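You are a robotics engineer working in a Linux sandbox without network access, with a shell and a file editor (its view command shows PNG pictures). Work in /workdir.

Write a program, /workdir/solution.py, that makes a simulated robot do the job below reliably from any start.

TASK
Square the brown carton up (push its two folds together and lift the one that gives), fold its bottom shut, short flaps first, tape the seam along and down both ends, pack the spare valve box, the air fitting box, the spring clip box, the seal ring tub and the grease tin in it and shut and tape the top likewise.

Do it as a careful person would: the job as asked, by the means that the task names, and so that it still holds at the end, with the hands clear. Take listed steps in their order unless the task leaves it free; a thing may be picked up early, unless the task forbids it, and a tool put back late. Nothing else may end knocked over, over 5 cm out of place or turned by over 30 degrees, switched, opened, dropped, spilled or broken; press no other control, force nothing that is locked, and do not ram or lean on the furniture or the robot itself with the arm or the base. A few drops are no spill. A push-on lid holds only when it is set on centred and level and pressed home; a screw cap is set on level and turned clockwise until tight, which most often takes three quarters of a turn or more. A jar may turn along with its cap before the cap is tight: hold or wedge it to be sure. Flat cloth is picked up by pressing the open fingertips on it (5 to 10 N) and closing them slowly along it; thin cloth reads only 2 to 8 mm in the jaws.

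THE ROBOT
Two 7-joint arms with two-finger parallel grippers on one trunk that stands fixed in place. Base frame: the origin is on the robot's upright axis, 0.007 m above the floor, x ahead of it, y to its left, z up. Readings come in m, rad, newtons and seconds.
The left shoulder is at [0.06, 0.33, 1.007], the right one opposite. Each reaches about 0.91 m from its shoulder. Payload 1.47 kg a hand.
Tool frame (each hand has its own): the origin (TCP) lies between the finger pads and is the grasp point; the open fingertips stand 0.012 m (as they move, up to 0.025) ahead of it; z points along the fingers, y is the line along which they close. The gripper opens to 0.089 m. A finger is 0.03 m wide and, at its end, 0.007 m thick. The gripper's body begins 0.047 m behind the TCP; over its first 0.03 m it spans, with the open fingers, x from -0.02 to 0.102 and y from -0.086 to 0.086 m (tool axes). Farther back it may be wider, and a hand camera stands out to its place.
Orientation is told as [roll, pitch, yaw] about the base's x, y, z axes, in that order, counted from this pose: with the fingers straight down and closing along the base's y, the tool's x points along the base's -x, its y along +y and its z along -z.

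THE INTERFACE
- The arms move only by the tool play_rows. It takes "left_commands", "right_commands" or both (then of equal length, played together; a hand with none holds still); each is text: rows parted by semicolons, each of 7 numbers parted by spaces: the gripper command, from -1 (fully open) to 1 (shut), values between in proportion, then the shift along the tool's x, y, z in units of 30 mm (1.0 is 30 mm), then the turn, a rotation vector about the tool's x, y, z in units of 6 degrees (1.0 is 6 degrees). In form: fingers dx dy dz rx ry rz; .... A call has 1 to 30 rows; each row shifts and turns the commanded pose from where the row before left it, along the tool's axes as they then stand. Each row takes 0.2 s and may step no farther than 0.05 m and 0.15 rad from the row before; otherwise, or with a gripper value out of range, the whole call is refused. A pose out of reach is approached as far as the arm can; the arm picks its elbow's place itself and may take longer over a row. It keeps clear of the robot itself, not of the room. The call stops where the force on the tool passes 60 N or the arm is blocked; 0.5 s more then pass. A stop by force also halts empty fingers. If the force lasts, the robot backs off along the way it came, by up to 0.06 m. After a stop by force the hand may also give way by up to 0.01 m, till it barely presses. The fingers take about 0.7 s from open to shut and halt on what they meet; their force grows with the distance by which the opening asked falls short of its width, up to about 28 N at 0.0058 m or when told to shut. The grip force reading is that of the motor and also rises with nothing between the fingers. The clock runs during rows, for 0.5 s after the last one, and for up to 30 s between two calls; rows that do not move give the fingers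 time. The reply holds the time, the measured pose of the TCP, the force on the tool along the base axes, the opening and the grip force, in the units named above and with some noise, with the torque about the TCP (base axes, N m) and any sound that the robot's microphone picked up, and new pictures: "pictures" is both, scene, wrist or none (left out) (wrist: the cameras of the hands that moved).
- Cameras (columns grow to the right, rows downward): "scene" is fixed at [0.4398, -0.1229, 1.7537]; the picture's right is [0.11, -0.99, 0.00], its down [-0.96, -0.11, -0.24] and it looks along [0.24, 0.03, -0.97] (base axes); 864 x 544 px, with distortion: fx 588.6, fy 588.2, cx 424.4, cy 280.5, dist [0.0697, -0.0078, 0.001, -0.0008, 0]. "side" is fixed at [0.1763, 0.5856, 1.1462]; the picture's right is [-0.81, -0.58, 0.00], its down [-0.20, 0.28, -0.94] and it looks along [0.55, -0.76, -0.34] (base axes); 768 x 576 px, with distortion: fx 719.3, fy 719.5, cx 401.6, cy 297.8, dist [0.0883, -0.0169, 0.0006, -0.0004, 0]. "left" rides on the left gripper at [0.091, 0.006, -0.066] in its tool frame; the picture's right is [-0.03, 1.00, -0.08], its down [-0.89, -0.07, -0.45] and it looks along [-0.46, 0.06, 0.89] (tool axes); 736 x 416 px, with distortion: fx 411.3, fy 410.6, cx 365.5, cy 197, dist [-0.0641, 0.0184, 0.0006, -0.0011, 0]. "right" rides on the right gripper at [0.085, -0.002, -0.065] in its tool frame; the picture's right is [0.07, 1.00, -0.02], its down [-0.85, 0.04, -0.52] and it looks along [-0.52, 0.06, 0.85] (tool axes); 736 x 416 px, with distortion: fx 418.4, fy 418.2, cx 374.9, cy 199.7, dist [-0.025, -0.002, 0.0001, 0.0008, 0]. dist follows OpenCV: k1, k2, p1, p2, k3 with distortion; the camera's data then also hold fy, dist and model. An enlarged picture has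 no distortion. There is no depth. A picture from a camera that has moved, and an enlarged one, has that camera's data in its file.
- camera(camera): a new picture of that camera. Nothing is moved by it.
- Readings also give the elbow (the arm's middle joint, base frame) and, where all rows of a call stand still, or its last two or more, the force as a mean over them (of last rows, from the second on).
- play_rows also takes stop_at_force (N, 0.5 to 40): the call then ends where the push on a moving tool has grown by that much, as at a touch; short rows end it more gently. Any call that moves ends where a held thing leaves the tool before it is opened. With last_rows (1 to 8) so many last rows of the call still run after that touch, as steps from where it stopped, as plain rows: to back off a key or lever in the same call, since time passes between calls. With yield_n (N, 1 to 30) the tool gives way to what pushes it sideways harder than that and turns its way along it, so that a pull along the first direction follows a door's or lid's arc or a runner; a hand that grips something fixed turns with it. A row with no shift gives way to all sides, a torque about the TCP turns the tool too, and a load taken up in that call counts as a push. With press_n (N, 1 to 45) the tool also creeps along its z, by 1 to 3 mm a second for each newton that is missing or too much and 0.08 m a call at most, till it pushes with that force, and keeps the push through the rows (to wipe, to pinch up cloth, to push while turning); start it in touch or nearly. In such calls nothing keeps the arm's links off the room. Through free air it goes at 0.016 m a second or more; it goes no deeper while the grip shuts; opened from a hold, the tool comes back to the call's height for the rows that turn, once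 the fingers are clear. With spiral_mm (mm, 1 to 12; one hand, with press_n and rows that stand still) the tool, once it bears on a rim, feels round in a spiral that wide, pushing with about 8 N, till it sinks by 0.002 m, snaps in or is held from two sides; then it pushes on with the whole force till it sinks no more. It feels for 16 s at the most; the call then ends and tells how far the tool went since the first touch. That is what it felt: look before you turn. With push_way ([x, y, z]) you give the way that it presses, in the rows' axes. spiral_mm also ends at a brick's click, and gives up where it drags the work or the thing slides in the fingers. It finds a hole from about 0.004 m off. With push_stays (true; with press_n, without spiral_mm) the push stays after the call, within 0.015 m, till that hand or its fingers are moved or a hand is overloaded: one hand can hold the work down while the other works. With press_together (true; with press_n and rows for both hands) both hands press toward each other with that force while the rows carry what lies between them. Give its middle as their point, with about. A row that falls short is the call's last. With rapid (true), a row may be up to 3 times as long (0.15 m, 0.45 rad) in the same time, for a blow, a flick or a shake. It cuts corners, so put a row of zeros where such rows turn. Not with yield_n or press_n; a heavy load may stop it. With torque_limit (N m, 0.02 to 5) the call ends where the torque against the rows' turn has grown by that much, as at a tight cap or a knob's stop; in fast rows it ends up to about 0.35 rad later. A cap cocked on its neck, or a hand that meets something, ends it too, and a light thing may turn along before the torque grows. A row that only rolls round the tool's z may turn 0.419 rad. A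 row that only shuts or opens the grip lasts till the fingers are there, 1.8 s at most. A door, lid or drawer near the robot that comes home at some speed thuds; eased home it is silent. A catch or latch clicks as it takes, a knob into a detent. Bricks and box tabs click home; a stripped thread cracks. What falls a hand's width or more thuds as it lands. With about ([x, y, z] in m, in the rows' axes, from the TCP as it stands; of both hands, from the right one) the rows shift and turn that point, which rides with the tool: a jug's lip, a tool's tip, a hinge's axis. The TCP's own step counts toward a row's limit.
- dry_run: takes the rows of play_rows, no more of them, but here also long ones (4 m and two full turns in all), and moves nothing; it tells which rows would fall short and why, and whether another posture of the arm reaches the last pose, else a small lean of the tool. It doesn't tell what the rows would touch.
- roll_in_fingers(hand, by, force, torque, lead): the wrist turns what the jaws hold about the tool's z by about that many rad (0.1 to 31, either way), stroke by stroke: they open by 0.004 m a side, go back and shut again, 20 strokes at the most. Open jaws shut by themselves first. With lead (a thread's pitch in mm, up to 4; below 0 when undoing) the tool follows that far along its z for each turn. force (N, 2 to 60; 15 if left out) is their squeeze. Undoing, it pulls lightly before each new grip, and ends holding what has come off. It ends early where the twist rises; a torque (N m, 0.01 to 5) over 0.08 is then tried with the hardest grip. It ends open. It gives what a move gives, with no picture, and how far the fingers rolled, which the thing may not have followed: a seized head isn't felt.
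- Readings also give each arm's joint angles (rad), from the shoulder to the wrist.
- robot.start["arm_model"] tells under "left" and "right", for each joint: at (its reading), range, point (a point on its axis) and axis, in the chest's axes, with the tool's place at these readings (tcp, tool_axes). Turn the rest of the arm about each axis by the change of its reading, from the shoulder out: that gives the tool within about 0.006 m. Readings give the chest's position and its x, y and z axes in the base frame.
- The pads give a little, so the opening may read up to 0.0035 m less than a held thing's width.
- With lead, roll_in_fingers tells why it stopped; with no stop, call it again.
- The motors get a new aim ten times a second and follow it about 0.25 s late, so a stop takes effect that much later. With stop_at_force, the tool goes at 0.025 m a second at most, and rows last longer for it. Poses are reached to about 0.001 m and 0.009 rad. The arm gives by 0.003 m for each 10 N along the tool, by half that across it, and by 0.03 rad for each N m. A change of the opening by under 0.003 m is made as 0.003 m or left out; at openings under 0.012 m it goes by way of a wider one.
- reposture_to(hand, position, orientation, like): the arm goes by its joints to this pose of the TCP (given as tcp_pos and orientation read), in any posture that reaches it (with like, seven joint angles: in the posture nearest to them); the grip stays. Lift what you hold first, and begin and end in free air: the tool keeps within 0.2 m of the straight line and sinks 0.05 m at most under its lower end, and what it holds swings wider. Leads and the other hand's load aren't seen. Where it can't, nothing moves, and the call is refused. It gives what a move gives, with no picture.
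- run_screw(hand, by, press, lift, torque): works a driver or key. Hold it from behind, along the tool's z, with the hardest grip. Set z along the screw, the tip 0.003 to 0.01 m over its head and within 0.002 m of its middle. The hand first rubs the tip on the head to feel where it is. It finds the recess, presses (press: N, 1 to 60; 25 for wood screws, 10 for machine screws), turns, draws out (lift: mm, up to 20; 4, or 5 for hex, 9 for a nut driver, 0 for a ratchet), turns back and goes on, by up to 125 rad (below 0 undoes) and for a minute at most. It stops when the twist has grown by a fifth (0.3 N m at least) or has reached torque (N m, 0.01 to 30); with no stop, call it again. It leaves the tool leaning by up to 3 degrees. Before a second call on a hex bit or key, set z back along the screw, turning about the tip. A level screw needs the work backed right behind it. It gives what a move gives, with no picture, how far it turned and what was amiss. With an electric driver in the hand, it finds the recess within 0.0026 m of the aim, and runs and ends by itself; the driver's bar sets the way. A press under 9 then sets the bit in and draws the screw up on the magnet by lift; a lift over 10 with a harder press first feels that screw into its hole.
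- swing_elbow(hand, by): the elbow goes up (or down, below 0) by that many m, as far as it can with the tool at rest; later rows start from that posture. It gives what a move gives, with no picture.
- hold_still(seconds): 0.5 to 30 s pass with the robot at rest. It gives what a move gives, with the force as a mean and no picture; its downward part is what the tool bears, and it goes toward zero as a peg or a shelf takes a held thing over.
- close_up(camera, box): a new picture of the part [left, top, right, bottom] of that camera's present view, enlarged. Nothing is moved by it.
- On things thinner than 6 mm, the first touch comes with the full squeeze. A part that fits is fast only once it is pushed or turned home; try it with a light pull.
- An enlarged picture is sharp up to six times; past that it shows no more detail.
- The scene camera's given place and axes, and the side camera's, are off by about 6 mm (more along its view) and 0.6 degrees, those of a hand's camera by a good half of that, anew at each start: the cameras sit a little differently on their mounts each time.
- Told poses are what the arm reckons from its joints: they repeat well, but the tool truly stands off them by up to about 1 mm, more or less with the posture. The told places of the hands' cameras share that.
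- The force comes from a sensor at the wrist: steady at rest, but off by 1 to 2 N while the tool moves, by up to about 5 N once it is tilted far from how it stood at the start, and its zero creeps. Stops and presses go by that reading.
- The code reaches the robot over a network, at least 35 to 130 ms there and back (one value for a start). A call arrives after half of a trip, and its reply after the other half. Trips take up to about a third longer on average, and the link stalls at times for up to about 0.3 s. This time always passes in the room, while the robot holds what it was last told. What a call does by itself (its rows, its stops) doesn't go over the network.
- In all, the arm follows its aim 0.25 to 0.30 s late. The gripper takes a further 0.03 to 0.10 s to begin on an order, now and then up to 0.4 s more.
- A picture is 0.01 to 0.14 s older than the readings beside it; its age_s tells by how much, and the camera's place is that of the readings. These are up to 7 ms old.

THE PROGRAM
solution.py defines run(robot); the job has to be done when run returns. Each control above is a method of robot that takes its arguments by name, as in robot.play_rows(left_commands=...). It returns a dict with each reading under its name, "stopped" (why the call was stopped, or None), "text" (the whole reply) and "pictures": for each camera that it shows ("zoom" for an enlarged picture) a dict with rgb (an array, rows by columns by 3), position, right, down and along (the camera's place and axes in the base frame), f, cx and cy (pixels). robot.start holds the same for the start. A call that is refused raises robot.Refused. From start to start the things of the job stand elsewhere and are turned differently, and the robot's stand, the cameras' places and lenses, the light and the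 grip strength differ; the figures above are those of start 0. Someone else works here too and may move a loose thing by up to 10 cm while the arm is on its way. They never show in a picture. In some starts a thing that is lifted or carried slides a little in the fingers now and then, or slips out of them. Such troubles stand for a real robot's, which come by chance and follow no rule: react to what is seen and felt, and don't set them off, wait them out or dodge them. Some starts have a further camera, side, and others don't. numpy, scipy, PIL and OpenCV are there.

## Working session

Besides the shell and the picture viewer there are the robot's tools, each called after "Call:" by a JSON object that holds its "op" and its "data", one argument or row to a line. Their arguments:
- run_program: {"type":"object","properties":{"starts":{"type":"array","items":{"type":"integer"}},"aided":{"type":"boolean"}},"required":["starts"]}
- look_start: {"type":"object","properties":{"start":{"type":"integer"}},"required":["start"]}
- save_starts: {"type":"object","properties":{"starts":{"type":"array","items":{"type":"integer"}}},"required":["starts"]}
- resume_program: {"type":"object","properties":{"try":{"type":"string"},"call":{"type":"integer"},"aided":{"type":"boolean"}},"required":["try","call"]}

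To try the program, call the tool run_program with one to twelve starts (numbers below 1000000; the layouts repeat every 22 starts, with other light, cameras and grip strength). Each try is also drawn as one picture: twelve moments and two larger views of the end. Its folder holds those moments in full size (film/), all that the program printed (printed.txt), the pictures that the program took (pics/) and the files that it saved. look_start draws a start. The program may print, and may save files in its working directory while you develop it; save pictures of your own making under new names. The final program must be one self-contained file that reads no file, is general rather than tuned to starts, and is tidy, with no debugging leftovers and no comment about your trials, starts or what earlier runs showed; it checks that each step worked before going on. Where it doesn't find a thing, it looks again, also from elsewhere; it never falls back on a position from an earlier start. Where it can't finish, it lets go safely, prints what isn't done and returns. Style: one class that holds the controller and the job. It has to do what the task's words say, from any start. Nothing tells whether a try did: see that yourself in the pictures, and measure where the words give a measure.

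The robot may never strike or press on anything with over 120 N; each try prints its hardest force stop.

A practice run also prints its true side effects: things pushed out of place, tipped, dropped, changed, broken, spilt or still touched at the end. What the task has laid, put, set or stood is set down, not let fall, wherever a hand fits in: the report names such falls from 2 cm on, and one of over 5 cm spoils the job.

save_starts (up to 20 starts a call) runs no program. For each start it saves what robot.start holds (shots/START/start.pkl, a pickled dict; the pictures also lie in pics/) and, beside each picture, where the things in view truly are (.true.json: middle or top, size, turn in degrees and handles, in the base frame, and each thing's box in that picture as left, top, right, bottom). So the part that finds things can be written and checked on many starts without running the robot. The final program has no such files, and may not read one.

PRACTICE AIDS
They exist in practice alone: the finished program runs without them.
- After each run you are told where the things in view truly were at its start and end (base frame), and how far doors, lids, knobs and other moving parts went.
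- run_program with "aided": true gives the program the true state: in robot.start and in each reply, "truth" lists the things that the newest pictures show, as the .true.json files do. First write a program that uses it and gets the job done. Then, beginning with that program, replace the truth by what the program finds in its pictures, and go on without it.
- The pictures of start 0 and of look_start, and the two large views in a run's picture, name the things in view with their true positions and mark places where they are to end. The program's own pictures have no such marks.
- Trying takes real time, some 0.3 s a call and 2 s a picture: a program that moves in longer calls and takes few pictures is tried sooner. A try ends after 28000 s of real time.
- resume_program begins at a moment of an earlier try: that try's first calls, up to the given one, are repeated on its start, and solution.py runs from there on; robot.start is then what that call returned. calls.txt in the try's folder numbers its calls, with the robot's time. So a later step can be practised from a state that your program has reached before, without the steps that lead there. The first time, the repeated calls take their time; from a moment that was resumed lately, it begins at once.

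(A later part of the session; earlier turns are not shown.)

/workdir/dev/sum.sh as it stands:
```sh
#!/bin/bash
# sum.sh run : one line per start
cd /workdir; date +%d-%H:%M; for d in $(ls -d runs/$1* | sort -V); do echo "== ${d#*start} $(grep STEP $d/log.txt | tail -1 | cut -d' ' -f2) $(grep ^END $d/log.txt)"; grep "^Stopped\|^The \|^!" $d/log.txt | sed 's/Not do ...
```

Call:
{"op": "run_program", "data": {
  "starts": [125,126,127,128,129,130,131,146,134,136]
}}

```text
start 125: the program ran to its end; ended at 869 s after 449 calls; force stops 0; side effects: none; picture: runs/050_start125/film.png
truly, at the start (base frame, m): brown carton middle [0.695, -0.15, 0.766], turned -95.0 degrees; spare valve box middle [0.619, 0.266, 0.783], turned -74.0 degrees; brown carton inside top [0.65, -0.146, 0.852], turned -95.0 degrees; air fitting box middle [0.541, 0.183, 0.781], turned 19.0 degrees; spring clip box middle [0.651, 0.119, 0.779], turned -48.0 degrees; seal ring tub middle [0.549, 0.089, 0.784], turned 90.0 degrees; grease tin middle [0.818, 0.246, 0.78], turned 179.0 degrees; brown carton front bottom flap middle [0.601, -0.142, 0.766], turned to -0.0 degrees (shut 90.0, open 0.0); brown carton left bottom flap middle [0.608, -0.107, 0.773], turned to 0.0 degrees (shut 90.0, open 0.0); brown carton back bottom flap middle [0.587, -0.311, 0.775], turned to 0.0 degrees (shut 90.0, open 0.0); brown carton right bottom flap middle [0.588, -0.346, 0.769], turned to -0.0 degrees (shut 90.0, open 0.0); brown carton left wall middle [0.698, -0.115, 0.773], turned to 2.0 degrees (shut 90.0, open 0.0); brown carton back wall middle [0.68, -0.319, 0.775], turned to 178.0 degrees (shut 90.0, open 0.0); brown carton left top flap middle [0.787, -0.122,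 0.773], turned to 0.0 degrees (shut 90.0, open 0.0); brown carton front top flap middle [0.788, -0.158, 0.766], turned to -0.0 degrees (shut 90.0, open 0.0)
truly, at the end (base frame, m): brown carton middle [0.682, 0.033, 0.816], turned -25.0 degrees; spare valve box middle [0.571, -0.079, 0.79], turned -25.0 degrees; brown carton inside top [0.645, -0.046, 0.772], turned -25.0 degrees; air fitting box middle [0.719, -0.055, 0.788], turned 4.0 degrees; spring clip box middle [0.67, -0.127, 0.786], turned -25.0 degrees; seal ring tub middle [0.642, -0.04, 0.787], turned 134.0 degrees; grease tin middle [0.589, -0.002, 0.788], turned 123.0 degrees
truly, parts that move: brown carton front bottom flap turns from 90 (shut) to 0 (open) degrees: -0 at the start, -0.2 to 90.3 on the way, 90 at the end; brown carton left bottom flap turns from 90 (shut) to 0 (open) degrees: 0 at the start, 0 to 99.8 on the way, 89.7 at the end; brown carton back bottom flap turns from 90 (shut) to 0 (open) degrees: 0 at the start, 0 to 90.3 on the way, 90 at the end; brown carton right bottom flap turns from 90 (shut) to 0 (open) degrees: -0 at the start, -0.1 to 95.3 on the way, 89.7 at the end; brown carton left wall turns from 90 (shut) to 0 (open) degrees: 2 at the start, 2 to 135 on the way, 88.8 at the end; brown carton back wall turns from 90 (shut) to 0 (open) degrees: 178 at the start, 45 to 178 on the way, 91.2 at the end; brown carton left top flap turns from 90 (shut) to 0 (open) degrees: 0 at the start, 0 to 100.1 on the way, 90 at the end; brown carton front top flap turns from 90 (shut) to 0 (open) degrees: -0 at the start, -0.6 to 90.3 on the way, 90.3 at the end

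start 126: the program ran to its end; ended at 939 s after 494 calls; force stops 0; side effects: none; picture: runs/050_start126/film.png
truly, at the start (base frame, m): brown carton middle [0.65, -0.215, 0.768], turned -99.0 degrees; spare valve box middle [0.695, -0.022, 0.784], turned -60.0 degrees; brown carton inside top [0.606, -0.208, 0.855], turned -99.0 degrees; air fitting box middle [0.644, 0.098, 0.782], turned -106.0 degrees; spring clip box middle [0.57, -0.013, 0.781], turned -172.0 degrees; seal ring tub middle [0.802, -0.025, 0.787], turned -97.0 degrees; grease tin middle [0.829, 0.146, 0.784], turned -102.0 degrees; brown carton back bottom flap middle [0.53, -0.368, 0.778], turned to 0.0 degrees (shut 90.0, open 0.0); brown carton back wall middle [0.622, -0.383, 0.778], turned to 178.0 degrees (shut 90.0, open 0.0); brown carton right bottom flap middle [0.528, -0.403, 0.771], turned to -0.0 degrees (shut 90.0, open 0.0); brown carton right wall middle [0.617, -0.418, 0.771], turned to 2.0 degrees (shut 90.0, open 0.0); brown carton back top flap middle [0.715, -0.398, 0.778], turned to 0.0 degrees (shut 90.0, open 0.0); brown carton front bottom flap middle [0.558, -0.2, 0.768], turned to 0.0 degrees (shut 90.0, open 0.0); brown carton right top flap middle [0.705, -0.432, 0.771], turned to -0.0 degrees (shut 90.0, open 0.0); brown carton left bottom flap middle [0.567, -0.166, 0.775], turned to 0.0 degrees (shut 90.0, open 0.0); brown carton left wall middle [0.656, -0.181, 0.775], turned to 2.0 degrees (shut 90.0, open 0.0)
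truly, at the end (base frame, m): brown carton middle [0.684, 0.016, 0.819], turned -29.0 degrees
truly, parts that move: brown carton back bottom flap turns from 90 (shut) to 0 (open) degrees: 0 at the start, 0 to 90.3 on the way, 90 at the end; brown carton back wall turns from 90 (shut) to 0 (open) degrees: 178 at the start, 45 to 178 on the way, 91.4 at the end; brown carton right bottom flap turns from 90 (shut) to 0 (open) degrees: -0 at the start, -0 to 95.8 on the way, 89.7 at the end; brown carton right wall turns from 90 (shut) to 0 (open) degrees: 2 at the start, 2 to 135 on the way, 88.6 at the end; brown carton back top flap turns from 90 (shut) to 0 (open) degrees: 0 at the start, 0 to 90.3 on the way, 90.2 at the end; brown carton front bottom flap turns from 90 (shut) to 0 (open) degrees: 0 at the start, -0.1 to 90.3 on the way, 90 at the end; brown carton right top flap turns from 90 (shut) to 0 (open) degrees: -0 at the start, -0 to 96.2 on the way, 90 at the end; brown carton left bottom flap turns from 90 (shut) to 0 (open) degrees: 0 at the start, 0 to 99.6 on the way, 89.7 at the end

start 127: the program ran to its end; ended at 876 s after 470 calls; force stops 0; side effects: none; picture: runs/050_start127/film.png
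truly, at the start (base frame, m): brown carton middle [0.634, -0.149, 0.754], turned -82.0 degrees; spare valve box middle [0.877, 0.168, 0.771], turned 166.0 degrees; brown carton inside top [0.59, -0.155, 0.841], turned -82.0 degrees; air fitting box middle [0.695, 0.201, 0.769], turned 160.0 degrees; spring clip box middle [0.766, 0.058, 0.767], turned -122.0 degrees; seal ring tub middle [0.581, 0.172, 0.773], turned -144.0 degrees; grease tin middle [0.591, 0.039, 0.768], turned 158.0 degrees; brown carton front bottom flap middle [0.541, -0.162, 0.754], turned to 0.0 degrees (shut 90.0, open 0.0); brown carton left bottom flap middle [0.54, -0.127, 0.761], turned to 0.0 degrees (shut 90.0, open 0.0); brown carton back bottom flap middle [0.564, -0.33, 0.764], turned to 0.0 degrees (shut 90.0, open 0.0); brown carton right bottom flap middle [0.572, -0.365, 0.757], turned to -0.0 degrees (shut 90.0, open 0.0); brown carton left wall middle [0.629, -0.115, 0.761], turned to 2.0 degrees (shut 90.0, open 0.0); brown carton back wall middle [0.657, -0.318, 0.764], turned to 178.0 degrees (shut 90.0, open 0.0); brown carton right wall middle [0.661, -0.353, 0.757], turned to 2.0 degrees (shut 90.0, open 0.0); brown carton left top flap middle [0.718, -0.103, 0.761], turned to 0.0 degrees (shut 90.0, open 0.0); brown carton front top flap middle [0.727, -0.137, 0.754], turned to 0.0 degrees (shut 90.0, open 0.0)
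truly, at the end (base frame, m): brown carton middle [0.703, 0.031, 0.804], turned -31.0 degrees; spare valve box middle [0.581, -0.07, 0.778], turned 149.0 degrees; brown carton inside top [0.659, -0.043, 0.76], turned -31.0 degrees; air fitting box middle [0.729, -0.051, 0.776], turned -177.0 degrees; spring clip box middle [0.679, -0.114, 0.774], turned 154.0 degrees; seal ring tub middle [0.654, -0.032, 0.776], turned -108.0 degrees; grease tin middle [0.601, 0.004, 0.775], turned 124.0 degrees
truly, parts that move: brown carton front bottom flap turns from 90 (shut) to 0 (open) degrees: 0 at the start, -0.7 to 90.3 on the way, 90 at the end; brown carton left bottom flap turns from 90 (shut) to 0 (open) degrees: 0 at the start, 0 to 102.4 on the way, 89.7 at the end; brown carton back bottom flap turns from 90 (shut) to 0 (open) degrees: 0 at the start, 0 to 90.3 on the way, 90 at the end; brown carton right bottom flap turns from 90 (shut) to 0 (open) degrees: -0 at the start, -0 to 95.7 on the way, 89.7 at the end; brown carton left wall turns from 90 (shut) to 0 (open) degrees: 2 at the start, 2 to 109.3 on the way, 88.9 at the end; brown carton back wall turns from 90 (shut) to 0 (open) degrees: 178 at the start, 45 to 178 on the way, 91.1 at the end; brown carton right wall turns from 90 (shut) to 0 (open) degrees: 2 at the start, 2 to 135 on the way, 88.9 at the end; brown carton left top flap turns from 90 (shut) to 0 (open) degrees: 0 at the start, 0 to 98.3 on the way, 90 at the end

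start 128: the program ran to its end; ended at 1729 s after 905 calls; force stops 0; side effects: none; picture: runs/050_start128/film.png
truly, at the start (base frame, m): brown carton middle [0.652, -0.19, 0.768], turned -106.0 degrees; spare valve box middle [0.539, 0.107, 0.786], turned -127.0 degrees; brown carton inside top [0.609, -0.177, 0.855], turned -106.0 degrees; air fitting box middle [0.623, 0.179, 0.784], turned -42.0 degrees; spring clip box middle [0.688, 0.011, 0.782], turned -163.0 degrees; seal ring tub middle [0.759, 0.164, 0.787], turned 33.0 degrees; grease tin middle [0.661, 0.091, 0.782], turned -179.0 degrees; brown carton back bottom flap middle [0.514, -0.326, 0.778], turned to 0.0 degrees (shut 90.0, open 0.0); brown carton right bottom flap middle [0.507, -0.361, 0.771], turned to -0.0 degrees (shut 90.0, open 0.0); brown carton left bottom flap middle [0.575, -0.131, 0.775], turned to 0.0 degrees (shut 90.0, open 0.0); brown carton front bottom flap middle [0.562, -0.163, 0.768], turned to 0.0 degrees (shut 90.0, open 0.0); brown carton back wall middle [0.604, -0.353, 0.778], turned to 178.0 degrees (shut 90.0, open 0.0); brown carton right wall middle [0.594, -0.387, 0.771], turned to 2.0 degrees (shut 90.0, open 0.0); brown carton left wall middle [0.661, -0.156, 0.775], turned to 2.0 degrees (shut 90.0, open 0.0)
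truly, at the end (base frame, m): brown carton middle [0.654, -0.011, 0.819], turned -28.0 degrees
truly, parts that move: brown carton back bottom flap turns from 90 (shut) to 0 (open) degrees: 0 at the start, -0.6 to 90.3 on the way, 90 at the end; brown carton right bottom flap turns from 90 (shut) to 0 (open) degrees: -0 at the start, -0.1 to 96.7 on the way, 89.7 at the end; brown carton left bottom flap turns from 90 (shut) to 0 (open) degrees: 0 at the start, -1.3 to 98.9 on the way, 89.7 at the end; brown carton front bottom flap turns from 90 (shut) to 0 (open) degrees: 0 at the start, -0.1 to 90.3 on the way, 90 at the end; brown carton back wall turns from 90 (shut) to 0 (open) degrees: 178 at the start, 45.2 to 178 on the way, 90.4 at the end; brown carton right wall turns from 90 (shut) to 0 (open) degrees: 2 at the start, 2 to 134.8 on the way, 89.6 at the end; brown carton left wall turns from 90 (shut) to 0 (open) degrees: 2 at the start, 2 to 102.9 on the way, 89.6 at the end; brown carton right top flap turns from 90 (shut) to 0 (open) degrees: -0 at the start, -0.1 to 96.7 on the way, 90 at the end

start 129: the program ran to its end; ended at 949 s after 501 calls; force stops 0; side effects: none; picture: runs/050_start129/film.png
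truly, at the start (base frame, m): brown carton middle [0.682, -0.193, 0.764], turned -80.0 degrees; spare valve box middle [0.714, 0.118, 0.78], turned 176.0 degrees; brown carton inside top [0.639, -0.201, 0.851], turned -80.0 degrees; air fitting box middle [0.825, 0.074, 0.778], turned -5.0 degrees; spring clip box middle [0.603, 0.19, 0.776], turned 164.0 degrees; seal ring tub middle [0.546, 0.092, 0.783], turned -87.0 degrees; grease tin middle [0.714, 0.199, 0.777], turned 174.0 degrees; brown carton left bottom flap middle [0.588, -0.175, 0.771], turned to 0.0 degrees (shut 90.0, open 0.0); brown carton front bottom flap middle [0.59, -0.21, 0.764], turned to 0.0 degrees (shut 90.0, open 0.0); brown carton back bottom flap middle [0.621, -0.377, 0.774], turned to 0.0 degrees (shut 90.0, open 0.0); brown carton left wall middle [0.676, -0.158, 0.771], turned to 2.0 degrees (shut 90.0, open 0.0); brown carton right bottom flap middle [0.631, -0.411, 0.767], turned to -0.0 degrees (shut 90.0, open 0.0); brown carton back wall middle [0.713, -0.36, 0.774], turned to 178.0 degrees (shut 90.0, open 0.0); brown carton right wall middle [0.719, -0.395, 0.767], turned to 2.0 degrees (shut 90.0, open 0.0); brown carton left top flap middle [0.765, -0.142, 0.771], turned to 0.0 degrees (shut 90.0, open 0.0)
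truly, at the end (base frame, m): brown carton middle [0.691, 0.027, 0.814], turned -29.0 degrees
truly, parts that move: brown carton left bottom flap turns from 90 (shut) to 0 (open) degrees: 0 at the start, 0 to 100 on the way, 89.7 at the end; brown carton front bottom flap turns from 90 (shut) to 0 (open) degrees: 0 at the start, -1.5 to 90.3 on the way, 90 at the end; brown carton back bottom flap turns from 90 (shut) to 0 (open) degrees: 0 at the start, 0 to 90.3 on the way, 90 at the end; brown carton left wall turns from 90 (shut) to 0 (open) degrees: 2 at the start, 2 to 99.2 on the way, 89.1 at the end; brown carton right bottom flap turns from 90 (shut) to 0 (open) degrees: -0 at the start, -0.1 to 99.8 on the way, 89.7 at the end; brown carton back wall turns from 90 (shut) to 0 (open) degrees: 178 at the start, 45 to 178 on the way, 90.9 at the end; brown carton right wall turns from 90 (shut) to 0 (open) degrees: 2 at the start, 2 to 135 on the way, 89.1 at the end; brown carton left top flap turns from 90 (shut) to 0 (open) degrees: 0 at the start, 0 to 103.4 on the way, 90 at the end

start 130: the program ran to its end; ended at 905 s after 475 calls; force stops 0; side effects: none; picture: runs/050_start130/film.png
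truly, at the start (base frame, m): brown carton middle [0.661, -0.097, 0.752], turned -77.0 degrees; spare valve box middle [0.495, 0.186, 0.768], turned 83.0 degrees; brown carton inside top [0.618, -0.107, 0.839], turned -77.0 degrees; air fitting box middle [0.606, 0.253, 0.766], turned 95.0 degrees; spring clip box middle [0.829, 0.031, 0.764], turned -156.0 degrees; seal ring tub middle [0.801, 0.139, 0.771], turned 74.0 degrees; grease tin middle [0.59, 0.105, 0.767], turned 146.0 degrees; brown carton left bottom flap middle [0.565, -0.083, 0.759], turned to 0.0 degrees (shut 90.0, open 0.0); brown carton front bottom flap middle [0.57, -0.118, 0.752], turned to -0.0 degrees (shut 90.0, open 0.0); brown carton back bottom flap middle [0.609, -0.283, 0.762], turned to 0.0 degrees (shut 90.0, open 0.0); brown carton left wall middle [0.653, -0.062, 0.759], turned to 2.0 degrees (shut 90.0, open 0.0); brown carton right bottom flap middle [0.621, -0.317, 0.755], turned to -0.0 degrees (shut 90.0, open 0.0); brown carton back wall middle [0.7, -0.262, 0.762], turned to 178.0 degrees (shut 90.0, open 0.0); brown carton left top flap middle [0.74, -0.042, 0.759], turned to 0.0 degrees (shut 90.0, open 0.0); brown carton right wall middle [0.708, -0.296, 0.755], turned to 2.0 degrees (shut 90.0, open 0.0)
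truly, at the end (base frame, m): brown carton middle [0.653, 0.0, 0.802], turned -28.0 degrees; spare valve box middle [0.534, -0.107, 0.775], turned 152.0 degrees; brown carton inside top [0.612, -0.077, 0.758], turned -28.0 degrees; air fitting box middle [0.689, -0.082, 0.773], turned -175.0 degrees; spring clip box middle [0.64, -0.146, 0.771], turned 155.0 degrees; seal ring tub middle [0.613, -0.068, 0.774], turned 105.0 degrees; grease tin middle [0.561, -0.034, 0.774], turned 107.0 degrees
truly, parts that move: brown carton left bottom flap turns from 90 (shut) to 0 (open) degrees: 0 at the start, 0 to 104.7 on the way, 89.7 at the end; brown carton front bottom flap turns from 90 (shut) to 0 (open) degrees: -0 at the start, -0.6 to 90.3 on the way, 90 at the end; brown carton back bottom flap turns from 90 (shut) to 0 (open) degrees: 0 at the start, 0 to 90.3 on the way, 90 at the end; brown carton left wall turns from 90 (shut) to 0 (open) degrees: 2 at the start, 2 to 108.9 on the way, 88.8 at the end; brown carton right bottom flap turns from 90 (shut) to 0 (open) degrees: -0 at the start, -0 to 94.9 on the way, 89.7 at the end; brown carton back wall turns from 90 (shut) to 0 (open) degrees: 178 at the start, 45 to 178 on the way, 91.2 at the end; brown carton left top flap turns from 90 (shut) to 0 (open) degrees: 0 at the start, 0 to 98.8 on the way, 90 at the end; brown carton right wall turns from 90 (shut) to 0 (open) degrees: 2 at the start, 2 to 135 on the way, 88.8 at the end

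start 131: the program ran to its end; ended at 413 s after 261 calls; force stops 0; side effects: sp gun was pushed out of place; picture: runs/050_start131/film.png
truly, at the start (base frame, m): brown carton middle [0.648, -0.148, 0.768], turned -73.0 degrees; spare valve box middle [0.602, 0.223, 0.784], turned -33.0 degrees; brown carton inside top [0.606, -0.161, 0.855], turned -73.0 degrees; air fitting box middle [0.606, 0.088, 0.782], turned -83.0 degrees; spring clip box middle [0.729, 0.058, 0.78], turned 135.0 degrees; seal ring tub middle [0.723, 0.229, 0.787], turned 143.0 degrees; grease tin middle [0.773, 0.165, 0.783], turned -178.0 degrees; brown carton left bottom flap middle [0.552, -0.141, 0.775], turned to 0.0 degrees (shut 90.0, open 0.0); brown carton front bottom flap middle [0.559, -0.175, 0.768], turned to 0.0 degrees (shut 90.0, open 0.0); brown carton back bottom flap middle [0.607, -0.338, 0.778], turned to 0.0 degrees (shut 90.0, open 0.0); brown carton left wall middle [0.638, -0.115, 0.775], turned to 2.0 degrees (shut 90.0, open 0.0); brown carton right bottom flap middle [0.621, -0.371, 0.771], turned to -0.0 degrees (shut 90.0, open 0.0); brown carton back wall middle [0.697, -0.311, 0.778], turned to 178.0 degrees (shut 90.0, open 0.0); brown carton right wall middle [0.707, -0.345, 0.771], turned to 2.0 degrees (shut 90.0, open 0.0); brown carton left top flap middle [0.725, -0.089, 0.775], turned to 0.0 degrees (shut 90.0, open 0.0); brown carton front top flap middle [0.738, -0.122, 0.768], turned to 0.0 degrees (shut 90.0, open 0.0)
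truly, at the end (base frame, m): spare valve box middle [0.59, 0.463, 0.784], turned -2.0 degrees; brown carton inside top [0.57, 0.322, 0.855], turned -92.0 degrees; air fitting box middle [0.8, 0.323, 0.782], turned -49.0 degrees; spring clip box middle [0.795, 0.386, 0.78], turned -174.0 degrees; seal ring tub middle [0.72, 0.459, 0.787], turned 144.0 degrees; grease tin middle [0.782, 0.183, 0.783], turned 167.0 degrees
truly, parts that move: brown carton left bottom flap turns from 90 (shut) to 0 (open) degrees: 0 at the start, -1 to 0 on the way, -1 at the end; brown carton front bottom flap turns from 90 (shut) to 0 (open) degrees: 0 at the start, 0 to 1.2 on the way, 1.2 at the end; brown carton back bottom flap turns from 90 (shut) to 0 (open) degrees: 0 at the start, 0 to 0.8 on the way, 0.5 at the end; brown carton left wall turns from 90 (shut) to 0 (open) degrees: 2 at the start, 2 to 2.6 on the way, 2 at the end; brown carton right bottom flap turns from 90 (shut) to 0 (open) degrees: -0 at the start, -0.4 to -0 on the way, -0.2 at the end; brown carton back wall turns from 90 (shut) to 0 (open) degrees: 178 at the start, 177.4 to 178 on the way, 178 at the end; brown carton right wall turns from 90 (shut) to 0 (open) degrees: 2 at the start, 2 to 2.6 on the way, 2 at the end; brown carton left top flap turns from 90 (shut) to 0 (open) degrees: 0 at the start, 0 to 1.9 on the way, 0.3 at the end

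start 146: the program ran to its end; ended at 906 s after 480 calls; force stops 0; side effects: none; picture: runs/050_start146/film.png
truly, at the start (base frame, m): brown carton middle [0.617, -0.271, 0.76], turned -94.0 degrees; spare valve box middle [0.827, -0.103, 0.776], turned -111.0 degrees; brown carton inside top [0.572, -0.267, 0.846], turned -94.0 degrees; air fitting box middle [0.658, -0.043, 0.774], turned -81.0 degrees; spring clip box middle [0.836, 0.005, 0.772], turned -39.0 degrees; seal ring tub middle [0.527, -0.009, 0.779], turned 26.0 degrees; grease tin middle [0.591, 0.156, 0.773], turned 148.0 degrees; brown carton left bottom flap middle [0.53, -0.229, 0.767], turned to 0.0 degrees (shut 90.0, open 0.0); brown carton front bottom flap middle [0.523, -0.264, 0.76], turned to 0.0 degrees (shut 90.0, open 0.0); brown carton back bottom flap middle [0.51, -0.433, 0.769], turned to 0.0 degrees (shut 90.0, open 0.0); brown carton left wall middle [0.62, -0.236, 0.767], turned to 2.0 degrees (shut 90.0, open 0.0); brown carton right bottom flap middle [0.511, -0.468, 0.763], turned to -0.0 degrees (shut 90.0, open 0.0); brown carton back wall middle [0.604, -0.44, 0.769], turned to 178.0 degrees (shut 90.0, open 0.0); brown carton right wall middle [0.601, -0.476, 0.763], turned to 2.0 degrees (shut 90.0, open 0.0); brown carton left top flap middle [0.709, -0.243, 0.767], turned to 0.0 degrees (shut 90.0, open 0.0); brown carton front top flap middle [0.71, -0.278, 0.76], turned to 0.0 degrees (shut 90.0, open 0.0)
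truly, at the end (base frame, m): brown carton middle [0.639, 0.0, 0.81], turned -25.0 degrees; spare valve box middle [0.529, -0.114, 0.783], turned -25.0 degrees; brown carton inside top [0.603, -0.079, 0.766], turned -25.0 degrees; air fitting box middle [0.674, -0.083, 0.781], turned 8.0 degrees; spring clip box middle [0.623, -0.148, 0.779], turned -29.0 degrees; seal ring tub middle [0.597, -0.073, 0.783], turned 76.0 degrees; grease tin middle [0.541, -0.036, 0.78], turned 107.0 degrees
truly, parts that move: brown carton left bottom flap turns from 90 (shut) to 0 (open) degrees: 0 at the start, 0 to 99.2 on the way, 89.7 at the end; brown carton front bottom flap turns from 90 (shut) to 0 (open) degrees: 0 at the start, -0.4 to 90.3 on the way, 90 at the end; brown carton back bottom flap turns from 90 (shut) to 0 (open) degrees: 0 at the start, 0 to 90.3 on the way, 90 at the end; brown carton left wall turns from 90 (shut) to 0 (open) degrees: 2 at the start, 2 to 109.4 on the way, 88.5 at the end; brown carton right bottom flap turns from 90 (shut) to 0 (open) degrees: -0 at the start, -0 to 96.5 on the way, 89.7 at the end; brown carton back wall turns from 90 (shut) to 0 (open) degrees: 178 at the start, 45 to 178 on the way, 91.5 at the end; brown carton right wall turns from 90 (shut) to 0 (open) degrees: 2 at the start, 2 to 135 on the way, 88.5 at the end; brown carton left top flap turns from 90 (shut) to 0 (open) degrees: 0 at the start, 0 to 98 on the way, 90 at the end

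start 134: the program ran to its end; ended at 1039 s after 565 calls; force stops 0; side effects: none; picture: runs/050_start134/film.png
truly, at the start (base frame, m): brown carton middle [0.66, -0.237, 0.765], turned -94.0 degrees; spare valve box middle [0.551, 0.01, 0.783], turned -131.0 degrees; brown carton inside top [0.615, -0.234, 0.852], turned -94.0 degrees; air fitting box middle [0.663, -0.015, 0.781], turned -88.0 degrees; spring clip box middle [0.615, 0.2, 0.779], turned 6.0 degrees; seal ring tub middle [0.836, -0.066, 0.783], turned -170.0 degrees; grease tin middle [0.792, 0.031, 0.78], turned 94.0 degrees; brown carton back bottom flap middle [0.555, -0.4, 0.775], turned to 0.0 degrees (shut 90.0, open 0.0); brown carton right bottom flap middle [0.556, -0.435, 0.768], turned to -0.0 degrees (shut 90.0, open 0.0); brown carton front bottom flap middle [0.566, -0.23, 0.765], turned to -0.0 degrees (shut 90.0, open 0.0); brown carton left bottom flap middle [0.573, -0.196, 0.772], turned to 0.0 degrees (shut 90.0, open 0.0); brown carton back wall middle [0.648, -0.406, 0.775], turned to 178.0 degrees (shut 90.0, open 0.0); brown carton right wall middle [0.646, -0.442, 0.768], turned to 2.0 degrees (shut 90.0, open 0.0); brown carton left wall middle [0.662, -0.202, 0.772], turned to 2.0 degrees (shut 90.0, open 0.0); brown carton back top flap middle [0.742, -0.413, 0.775], turned to 0.0 degrees (shut 90.0, open 0.0)
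truly, at the end (base frame, m): brown carton middle [0.654, -0.017, 0.816], turned -29.0 degrees; air fitting box middle [0.69, -0.097, 0.788], turned 4.0 degrees; grease tin middle [0.558, -0.046, 0.787], turned 54.0 degrees
truly, parts that move: brown carton back bottom flap turns from 90 (shut) to 0 (open) degrees: 0 at the start, -0.1 to 90.3 on the way, 90 at the end; brown carton right bottom flap turns from 90 (shut) to 0 (open) degrees: -0 at the start, -0 to 96.7 on the way, 89.7 at the end; brown carton front bottom flap turns from 90 (shut) to 0 (open) degrees: -0 at the start, -0.3 to 90.3 on the way, 90 at the end; brown carton left bottom flap turns from 90 (shut) to 0 (open) degrees: 0 at the start, 0 to 98.5 on the way, 89.7 at the end; brown carton back wall turns from 90 (shut) to 0 (open) degrees: 178 at the start, 45.3 to 178 on the way, 91.2 at the end; brown carton right wall turns from 90 (shut) to 0 (open) degrees: 2 at the start, 2 to 134.7 on the way, 88.8 at the end; brown carton left wall turns from 90 (shut) to 0 (open) degrees: 2 at the start, 2 to 134.7 on the way, 88.8 at the end; brown carton back top flap turns from 90 (shut) to 0 (open) degrees: 0 at the start, 0 to 90.3 on the way, 90.2 at the end

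start 136: the program ran to its end; ended at 904 s after 464 calls; force stops 0; side effects: none; picture: runs/050_start136/film.png
truly, at the start (base frame, m): brown carton middle [0.672, -0.179, 0.763], turned -98.0 degrees; spare valve box middle [0.539, 0.059, 0.782], turned 22.0 degrees; brown carton inside top [0.628, -0.173, 0.85], turned -98.0 degrees; air fitting box middle [0.645, 0.209, 0.78], turned 169.0 degrees; spring clip box middle [0.764, 0.231, 0.778], turned 3.0 degrees; seal ring tub middle [0.82, 0.09, 0.78], turned 109.0 degrees; grease tin middle [0.827, 0.014, 0.777], turned -101.0 degrees; brown carton left bottom flap middle [0.588, -0.132, 0.77], turned to 0.0 degrees (shut 90.0, open 0.0); brown carton front bottom flap middle [0.579, -0.166, 0.763], turned to 0.0 degrees (shut 90.0, open 0.0); brown carton back bottom flap middle [0.555, -0.334, 0.773], turned to 0.0 degrees (shut 90.0, open 0.0); brown carton left wall middle [0.677, -0.145, 0.77], turned to 2.0 degrees (shut 90.0, open 0.0); brown carton right bottom flap middle [0.554, -0.37, 0.766], turned to -0.0 degrees (shut 90.0, open 0.0); brown carton back wall middle [0.648, -0.348, 0.773], turned to 178.0 degrees (shut 90.0, open 0.0); brown carton right wall middle [0.643, -0.383, 0.766], turned to 2.0 degrees (shut 90.0, open 0.0); brown carton left top flap middle [0.766, -0.157, 0.77], turned to 0.0 degrees (shut 90.0, open 0.0); brown carton front top flap middle [0.765, -0.192, 0.763], turned to 0.0 degrees (shut 90.0, open 0.0)
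truly, at the end (base frame, m): brown carton middle [0.661, -0.016, 0.814], turned -30.0 degrees; spare valve box middle [0.539, -0.114, 0.789], turned -32.0 degrees; brown carton inside top [0.618, -0.091, 0.769], turned -30.0 degrees; air fitting box middle [0.689, -0.095, 0.787], turned -176.0 degrees; spring clip box middle [0.634, -0.172, 0.785], turned -30.0 degrees; seal ring tub middle [0.612, -0.08, 0.784], turned 144.0 degrees; grease tin middle [0.56, -0.04, 0.784], turned -127.0 degrees
truly, parts that move: brown carton left bottom flap turns from 90 (shut) to 0 (open) degrees: 0 at the start, 0 to 97.6 on the way, 89.7 at the end; brown carton front bottom flap turns from 90 (shut) to 0 (open) degrees: 0 at the start, -0.6 to 90.3 on the way, 90 at the end; brown carton back bottom flap turns from 90 (shut) to 0 (open) degrees: 0 at the start, -0.4 to 90.3 on the way, 90 at the end; brown carton left wall turns from 90 (shut) to 0 (open) degrees: 2 at the start, 2 to 134.6 on the way, 89.5 at the end; brown carton right bottom flap turns from 90 (shut) to 0 (open) degrees: -0 at the start, -0 to 95.7 on the way, 89.7 at the end; brown carton back wall turns from 90 (shut) to 0 (open) degrees: 178 at the start, 45.4 to 178 on the way, 90.5 at the end; brown carton right wall turns from 90 (shut) to 0 (open) degrees: 2 at the start, 2 to 134.6 on the way, 89.5 at the end; brown carton left top flap turns from 90 (shut) to 0 (open) degrees: 0 at the start, 0 to 100.4 on the way, 90 at the end
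```

```bash
cd /workdir && dev/sum.sh 050; grep "tape False" runs/050*/log.txt
```

```text
04-17:20
== 125 9 END 449 t 869
== 126 9 END 494 t 939
! 345 the left arm found no way to [ 0.568 -0.249  0.896] travel:489<look_closely:731<pick:976
== 127 9 END 470 t 876
== 128 9 END 905 t 1729
! 95 an item was not felt between the fingers grip:1003<pick:986<put_aside:956
! 287 the carton does not stay square square_up:1041<stand_bottom_up:1194
! 467 the carton does not stay square square_up:1041<stand_bottom_up:1194
! 594 the roller did not bear on the carton's end bear_on_wall:1378<lay_strip:1416<tape_seam:1437
! 882 the roller did not bear on the carton's end bear_on_wall:1378<lay_strip:1416<tape_seam:1437
== 129 9 END 501 t 949
! 70 not found: seal ring tub look_for_items:726<make_room:920
! 366 the left arm found no way to [ 0.575 -0.227  0.89 ] travel:489<look_closely:731<pick:976
== 130 9 END 475 t 905
! 55 what the left hand held has slipped out pick:987<put_aside:956<<genexpr>:931
== 131 2 
! 188 the carton does not stay square square_up:1041<stand_bottom_up:1194
! 212 the carton was not felt between the hands tip_over:1141<stand_bottom_up:1195
! 240 the carton was not felt between the hands tip_over:1141<stand_bottom_up:1195
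! 255 the carton was not felt between the hands tip_over:1141<stand_bottom_up:1195
Stopped: the carton was not felt between the hands. 
== 134 9 END 565 t 1039
! 88 what the left hand held has slipped out pick:987<put_aside:956<<genexpr>:931
! 437 what the left hand held has slipped out put_in:1501<pack_item:1471<pack:1457
== 136 9 END 464 t 903
== 146 9 END 480 t 905
runs/050_start128/log.txt:  613 tape False [0.96 0.97 0.05]
```

```bash
cd /workdir && wc -l src/*.py solution.py && ls && cat dev/sum.sh dev/tr.sh && ls runs 2>/dev/null | tail -15
```

```text
   307 src/a_head.py
   212 src/b_ctl.py
   276 src/c_see.py
   781 src/d_job.py
     4 src/e_run.py
  1644 solution.py
  3224 total
dev
pics
runs
shots
solution.py
src
start0
v
#!/bin/bash
# sum.sh run : one line per start
cd /workdir; date +%d-%H:%M; for d in $(ls -d runs/$1* | sort -V); do echo "== ${d#*start} $(grep STEP $d/log.txt | tail -1 | cut -d' ' -f2) $(grep ^END $d/log.txt)"; grep "^Stopped\|^The \|^!" $d/log.txt | sed 's/Not done.*//' | cut -c1-170; done
#!/bin/bash
# tr.sh from to [run]: trace lines without joints
cd /workdir; d=$(ls -d runs/${3}* | sort -V | tail -1); awk -v a=$1 -v b=$2 '$1>=a && $1<=b' $d/trace.txt | sed 's/ q\[[^]]*\]//g; s/travel:[0-9]*</T</; s/; the commanded pose is now the measured one//; s/<[a-z_]*:[0-9]*<[a-z_]*:[0-9]*//' | cut -c1-200
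049_start120
049_start121
049_start122
049_start123
049_start124
050_start125
050_start126
050_start127
050_start128
050_start129
050_start130
050_start131
050_start134
050_start136
050_start146
```

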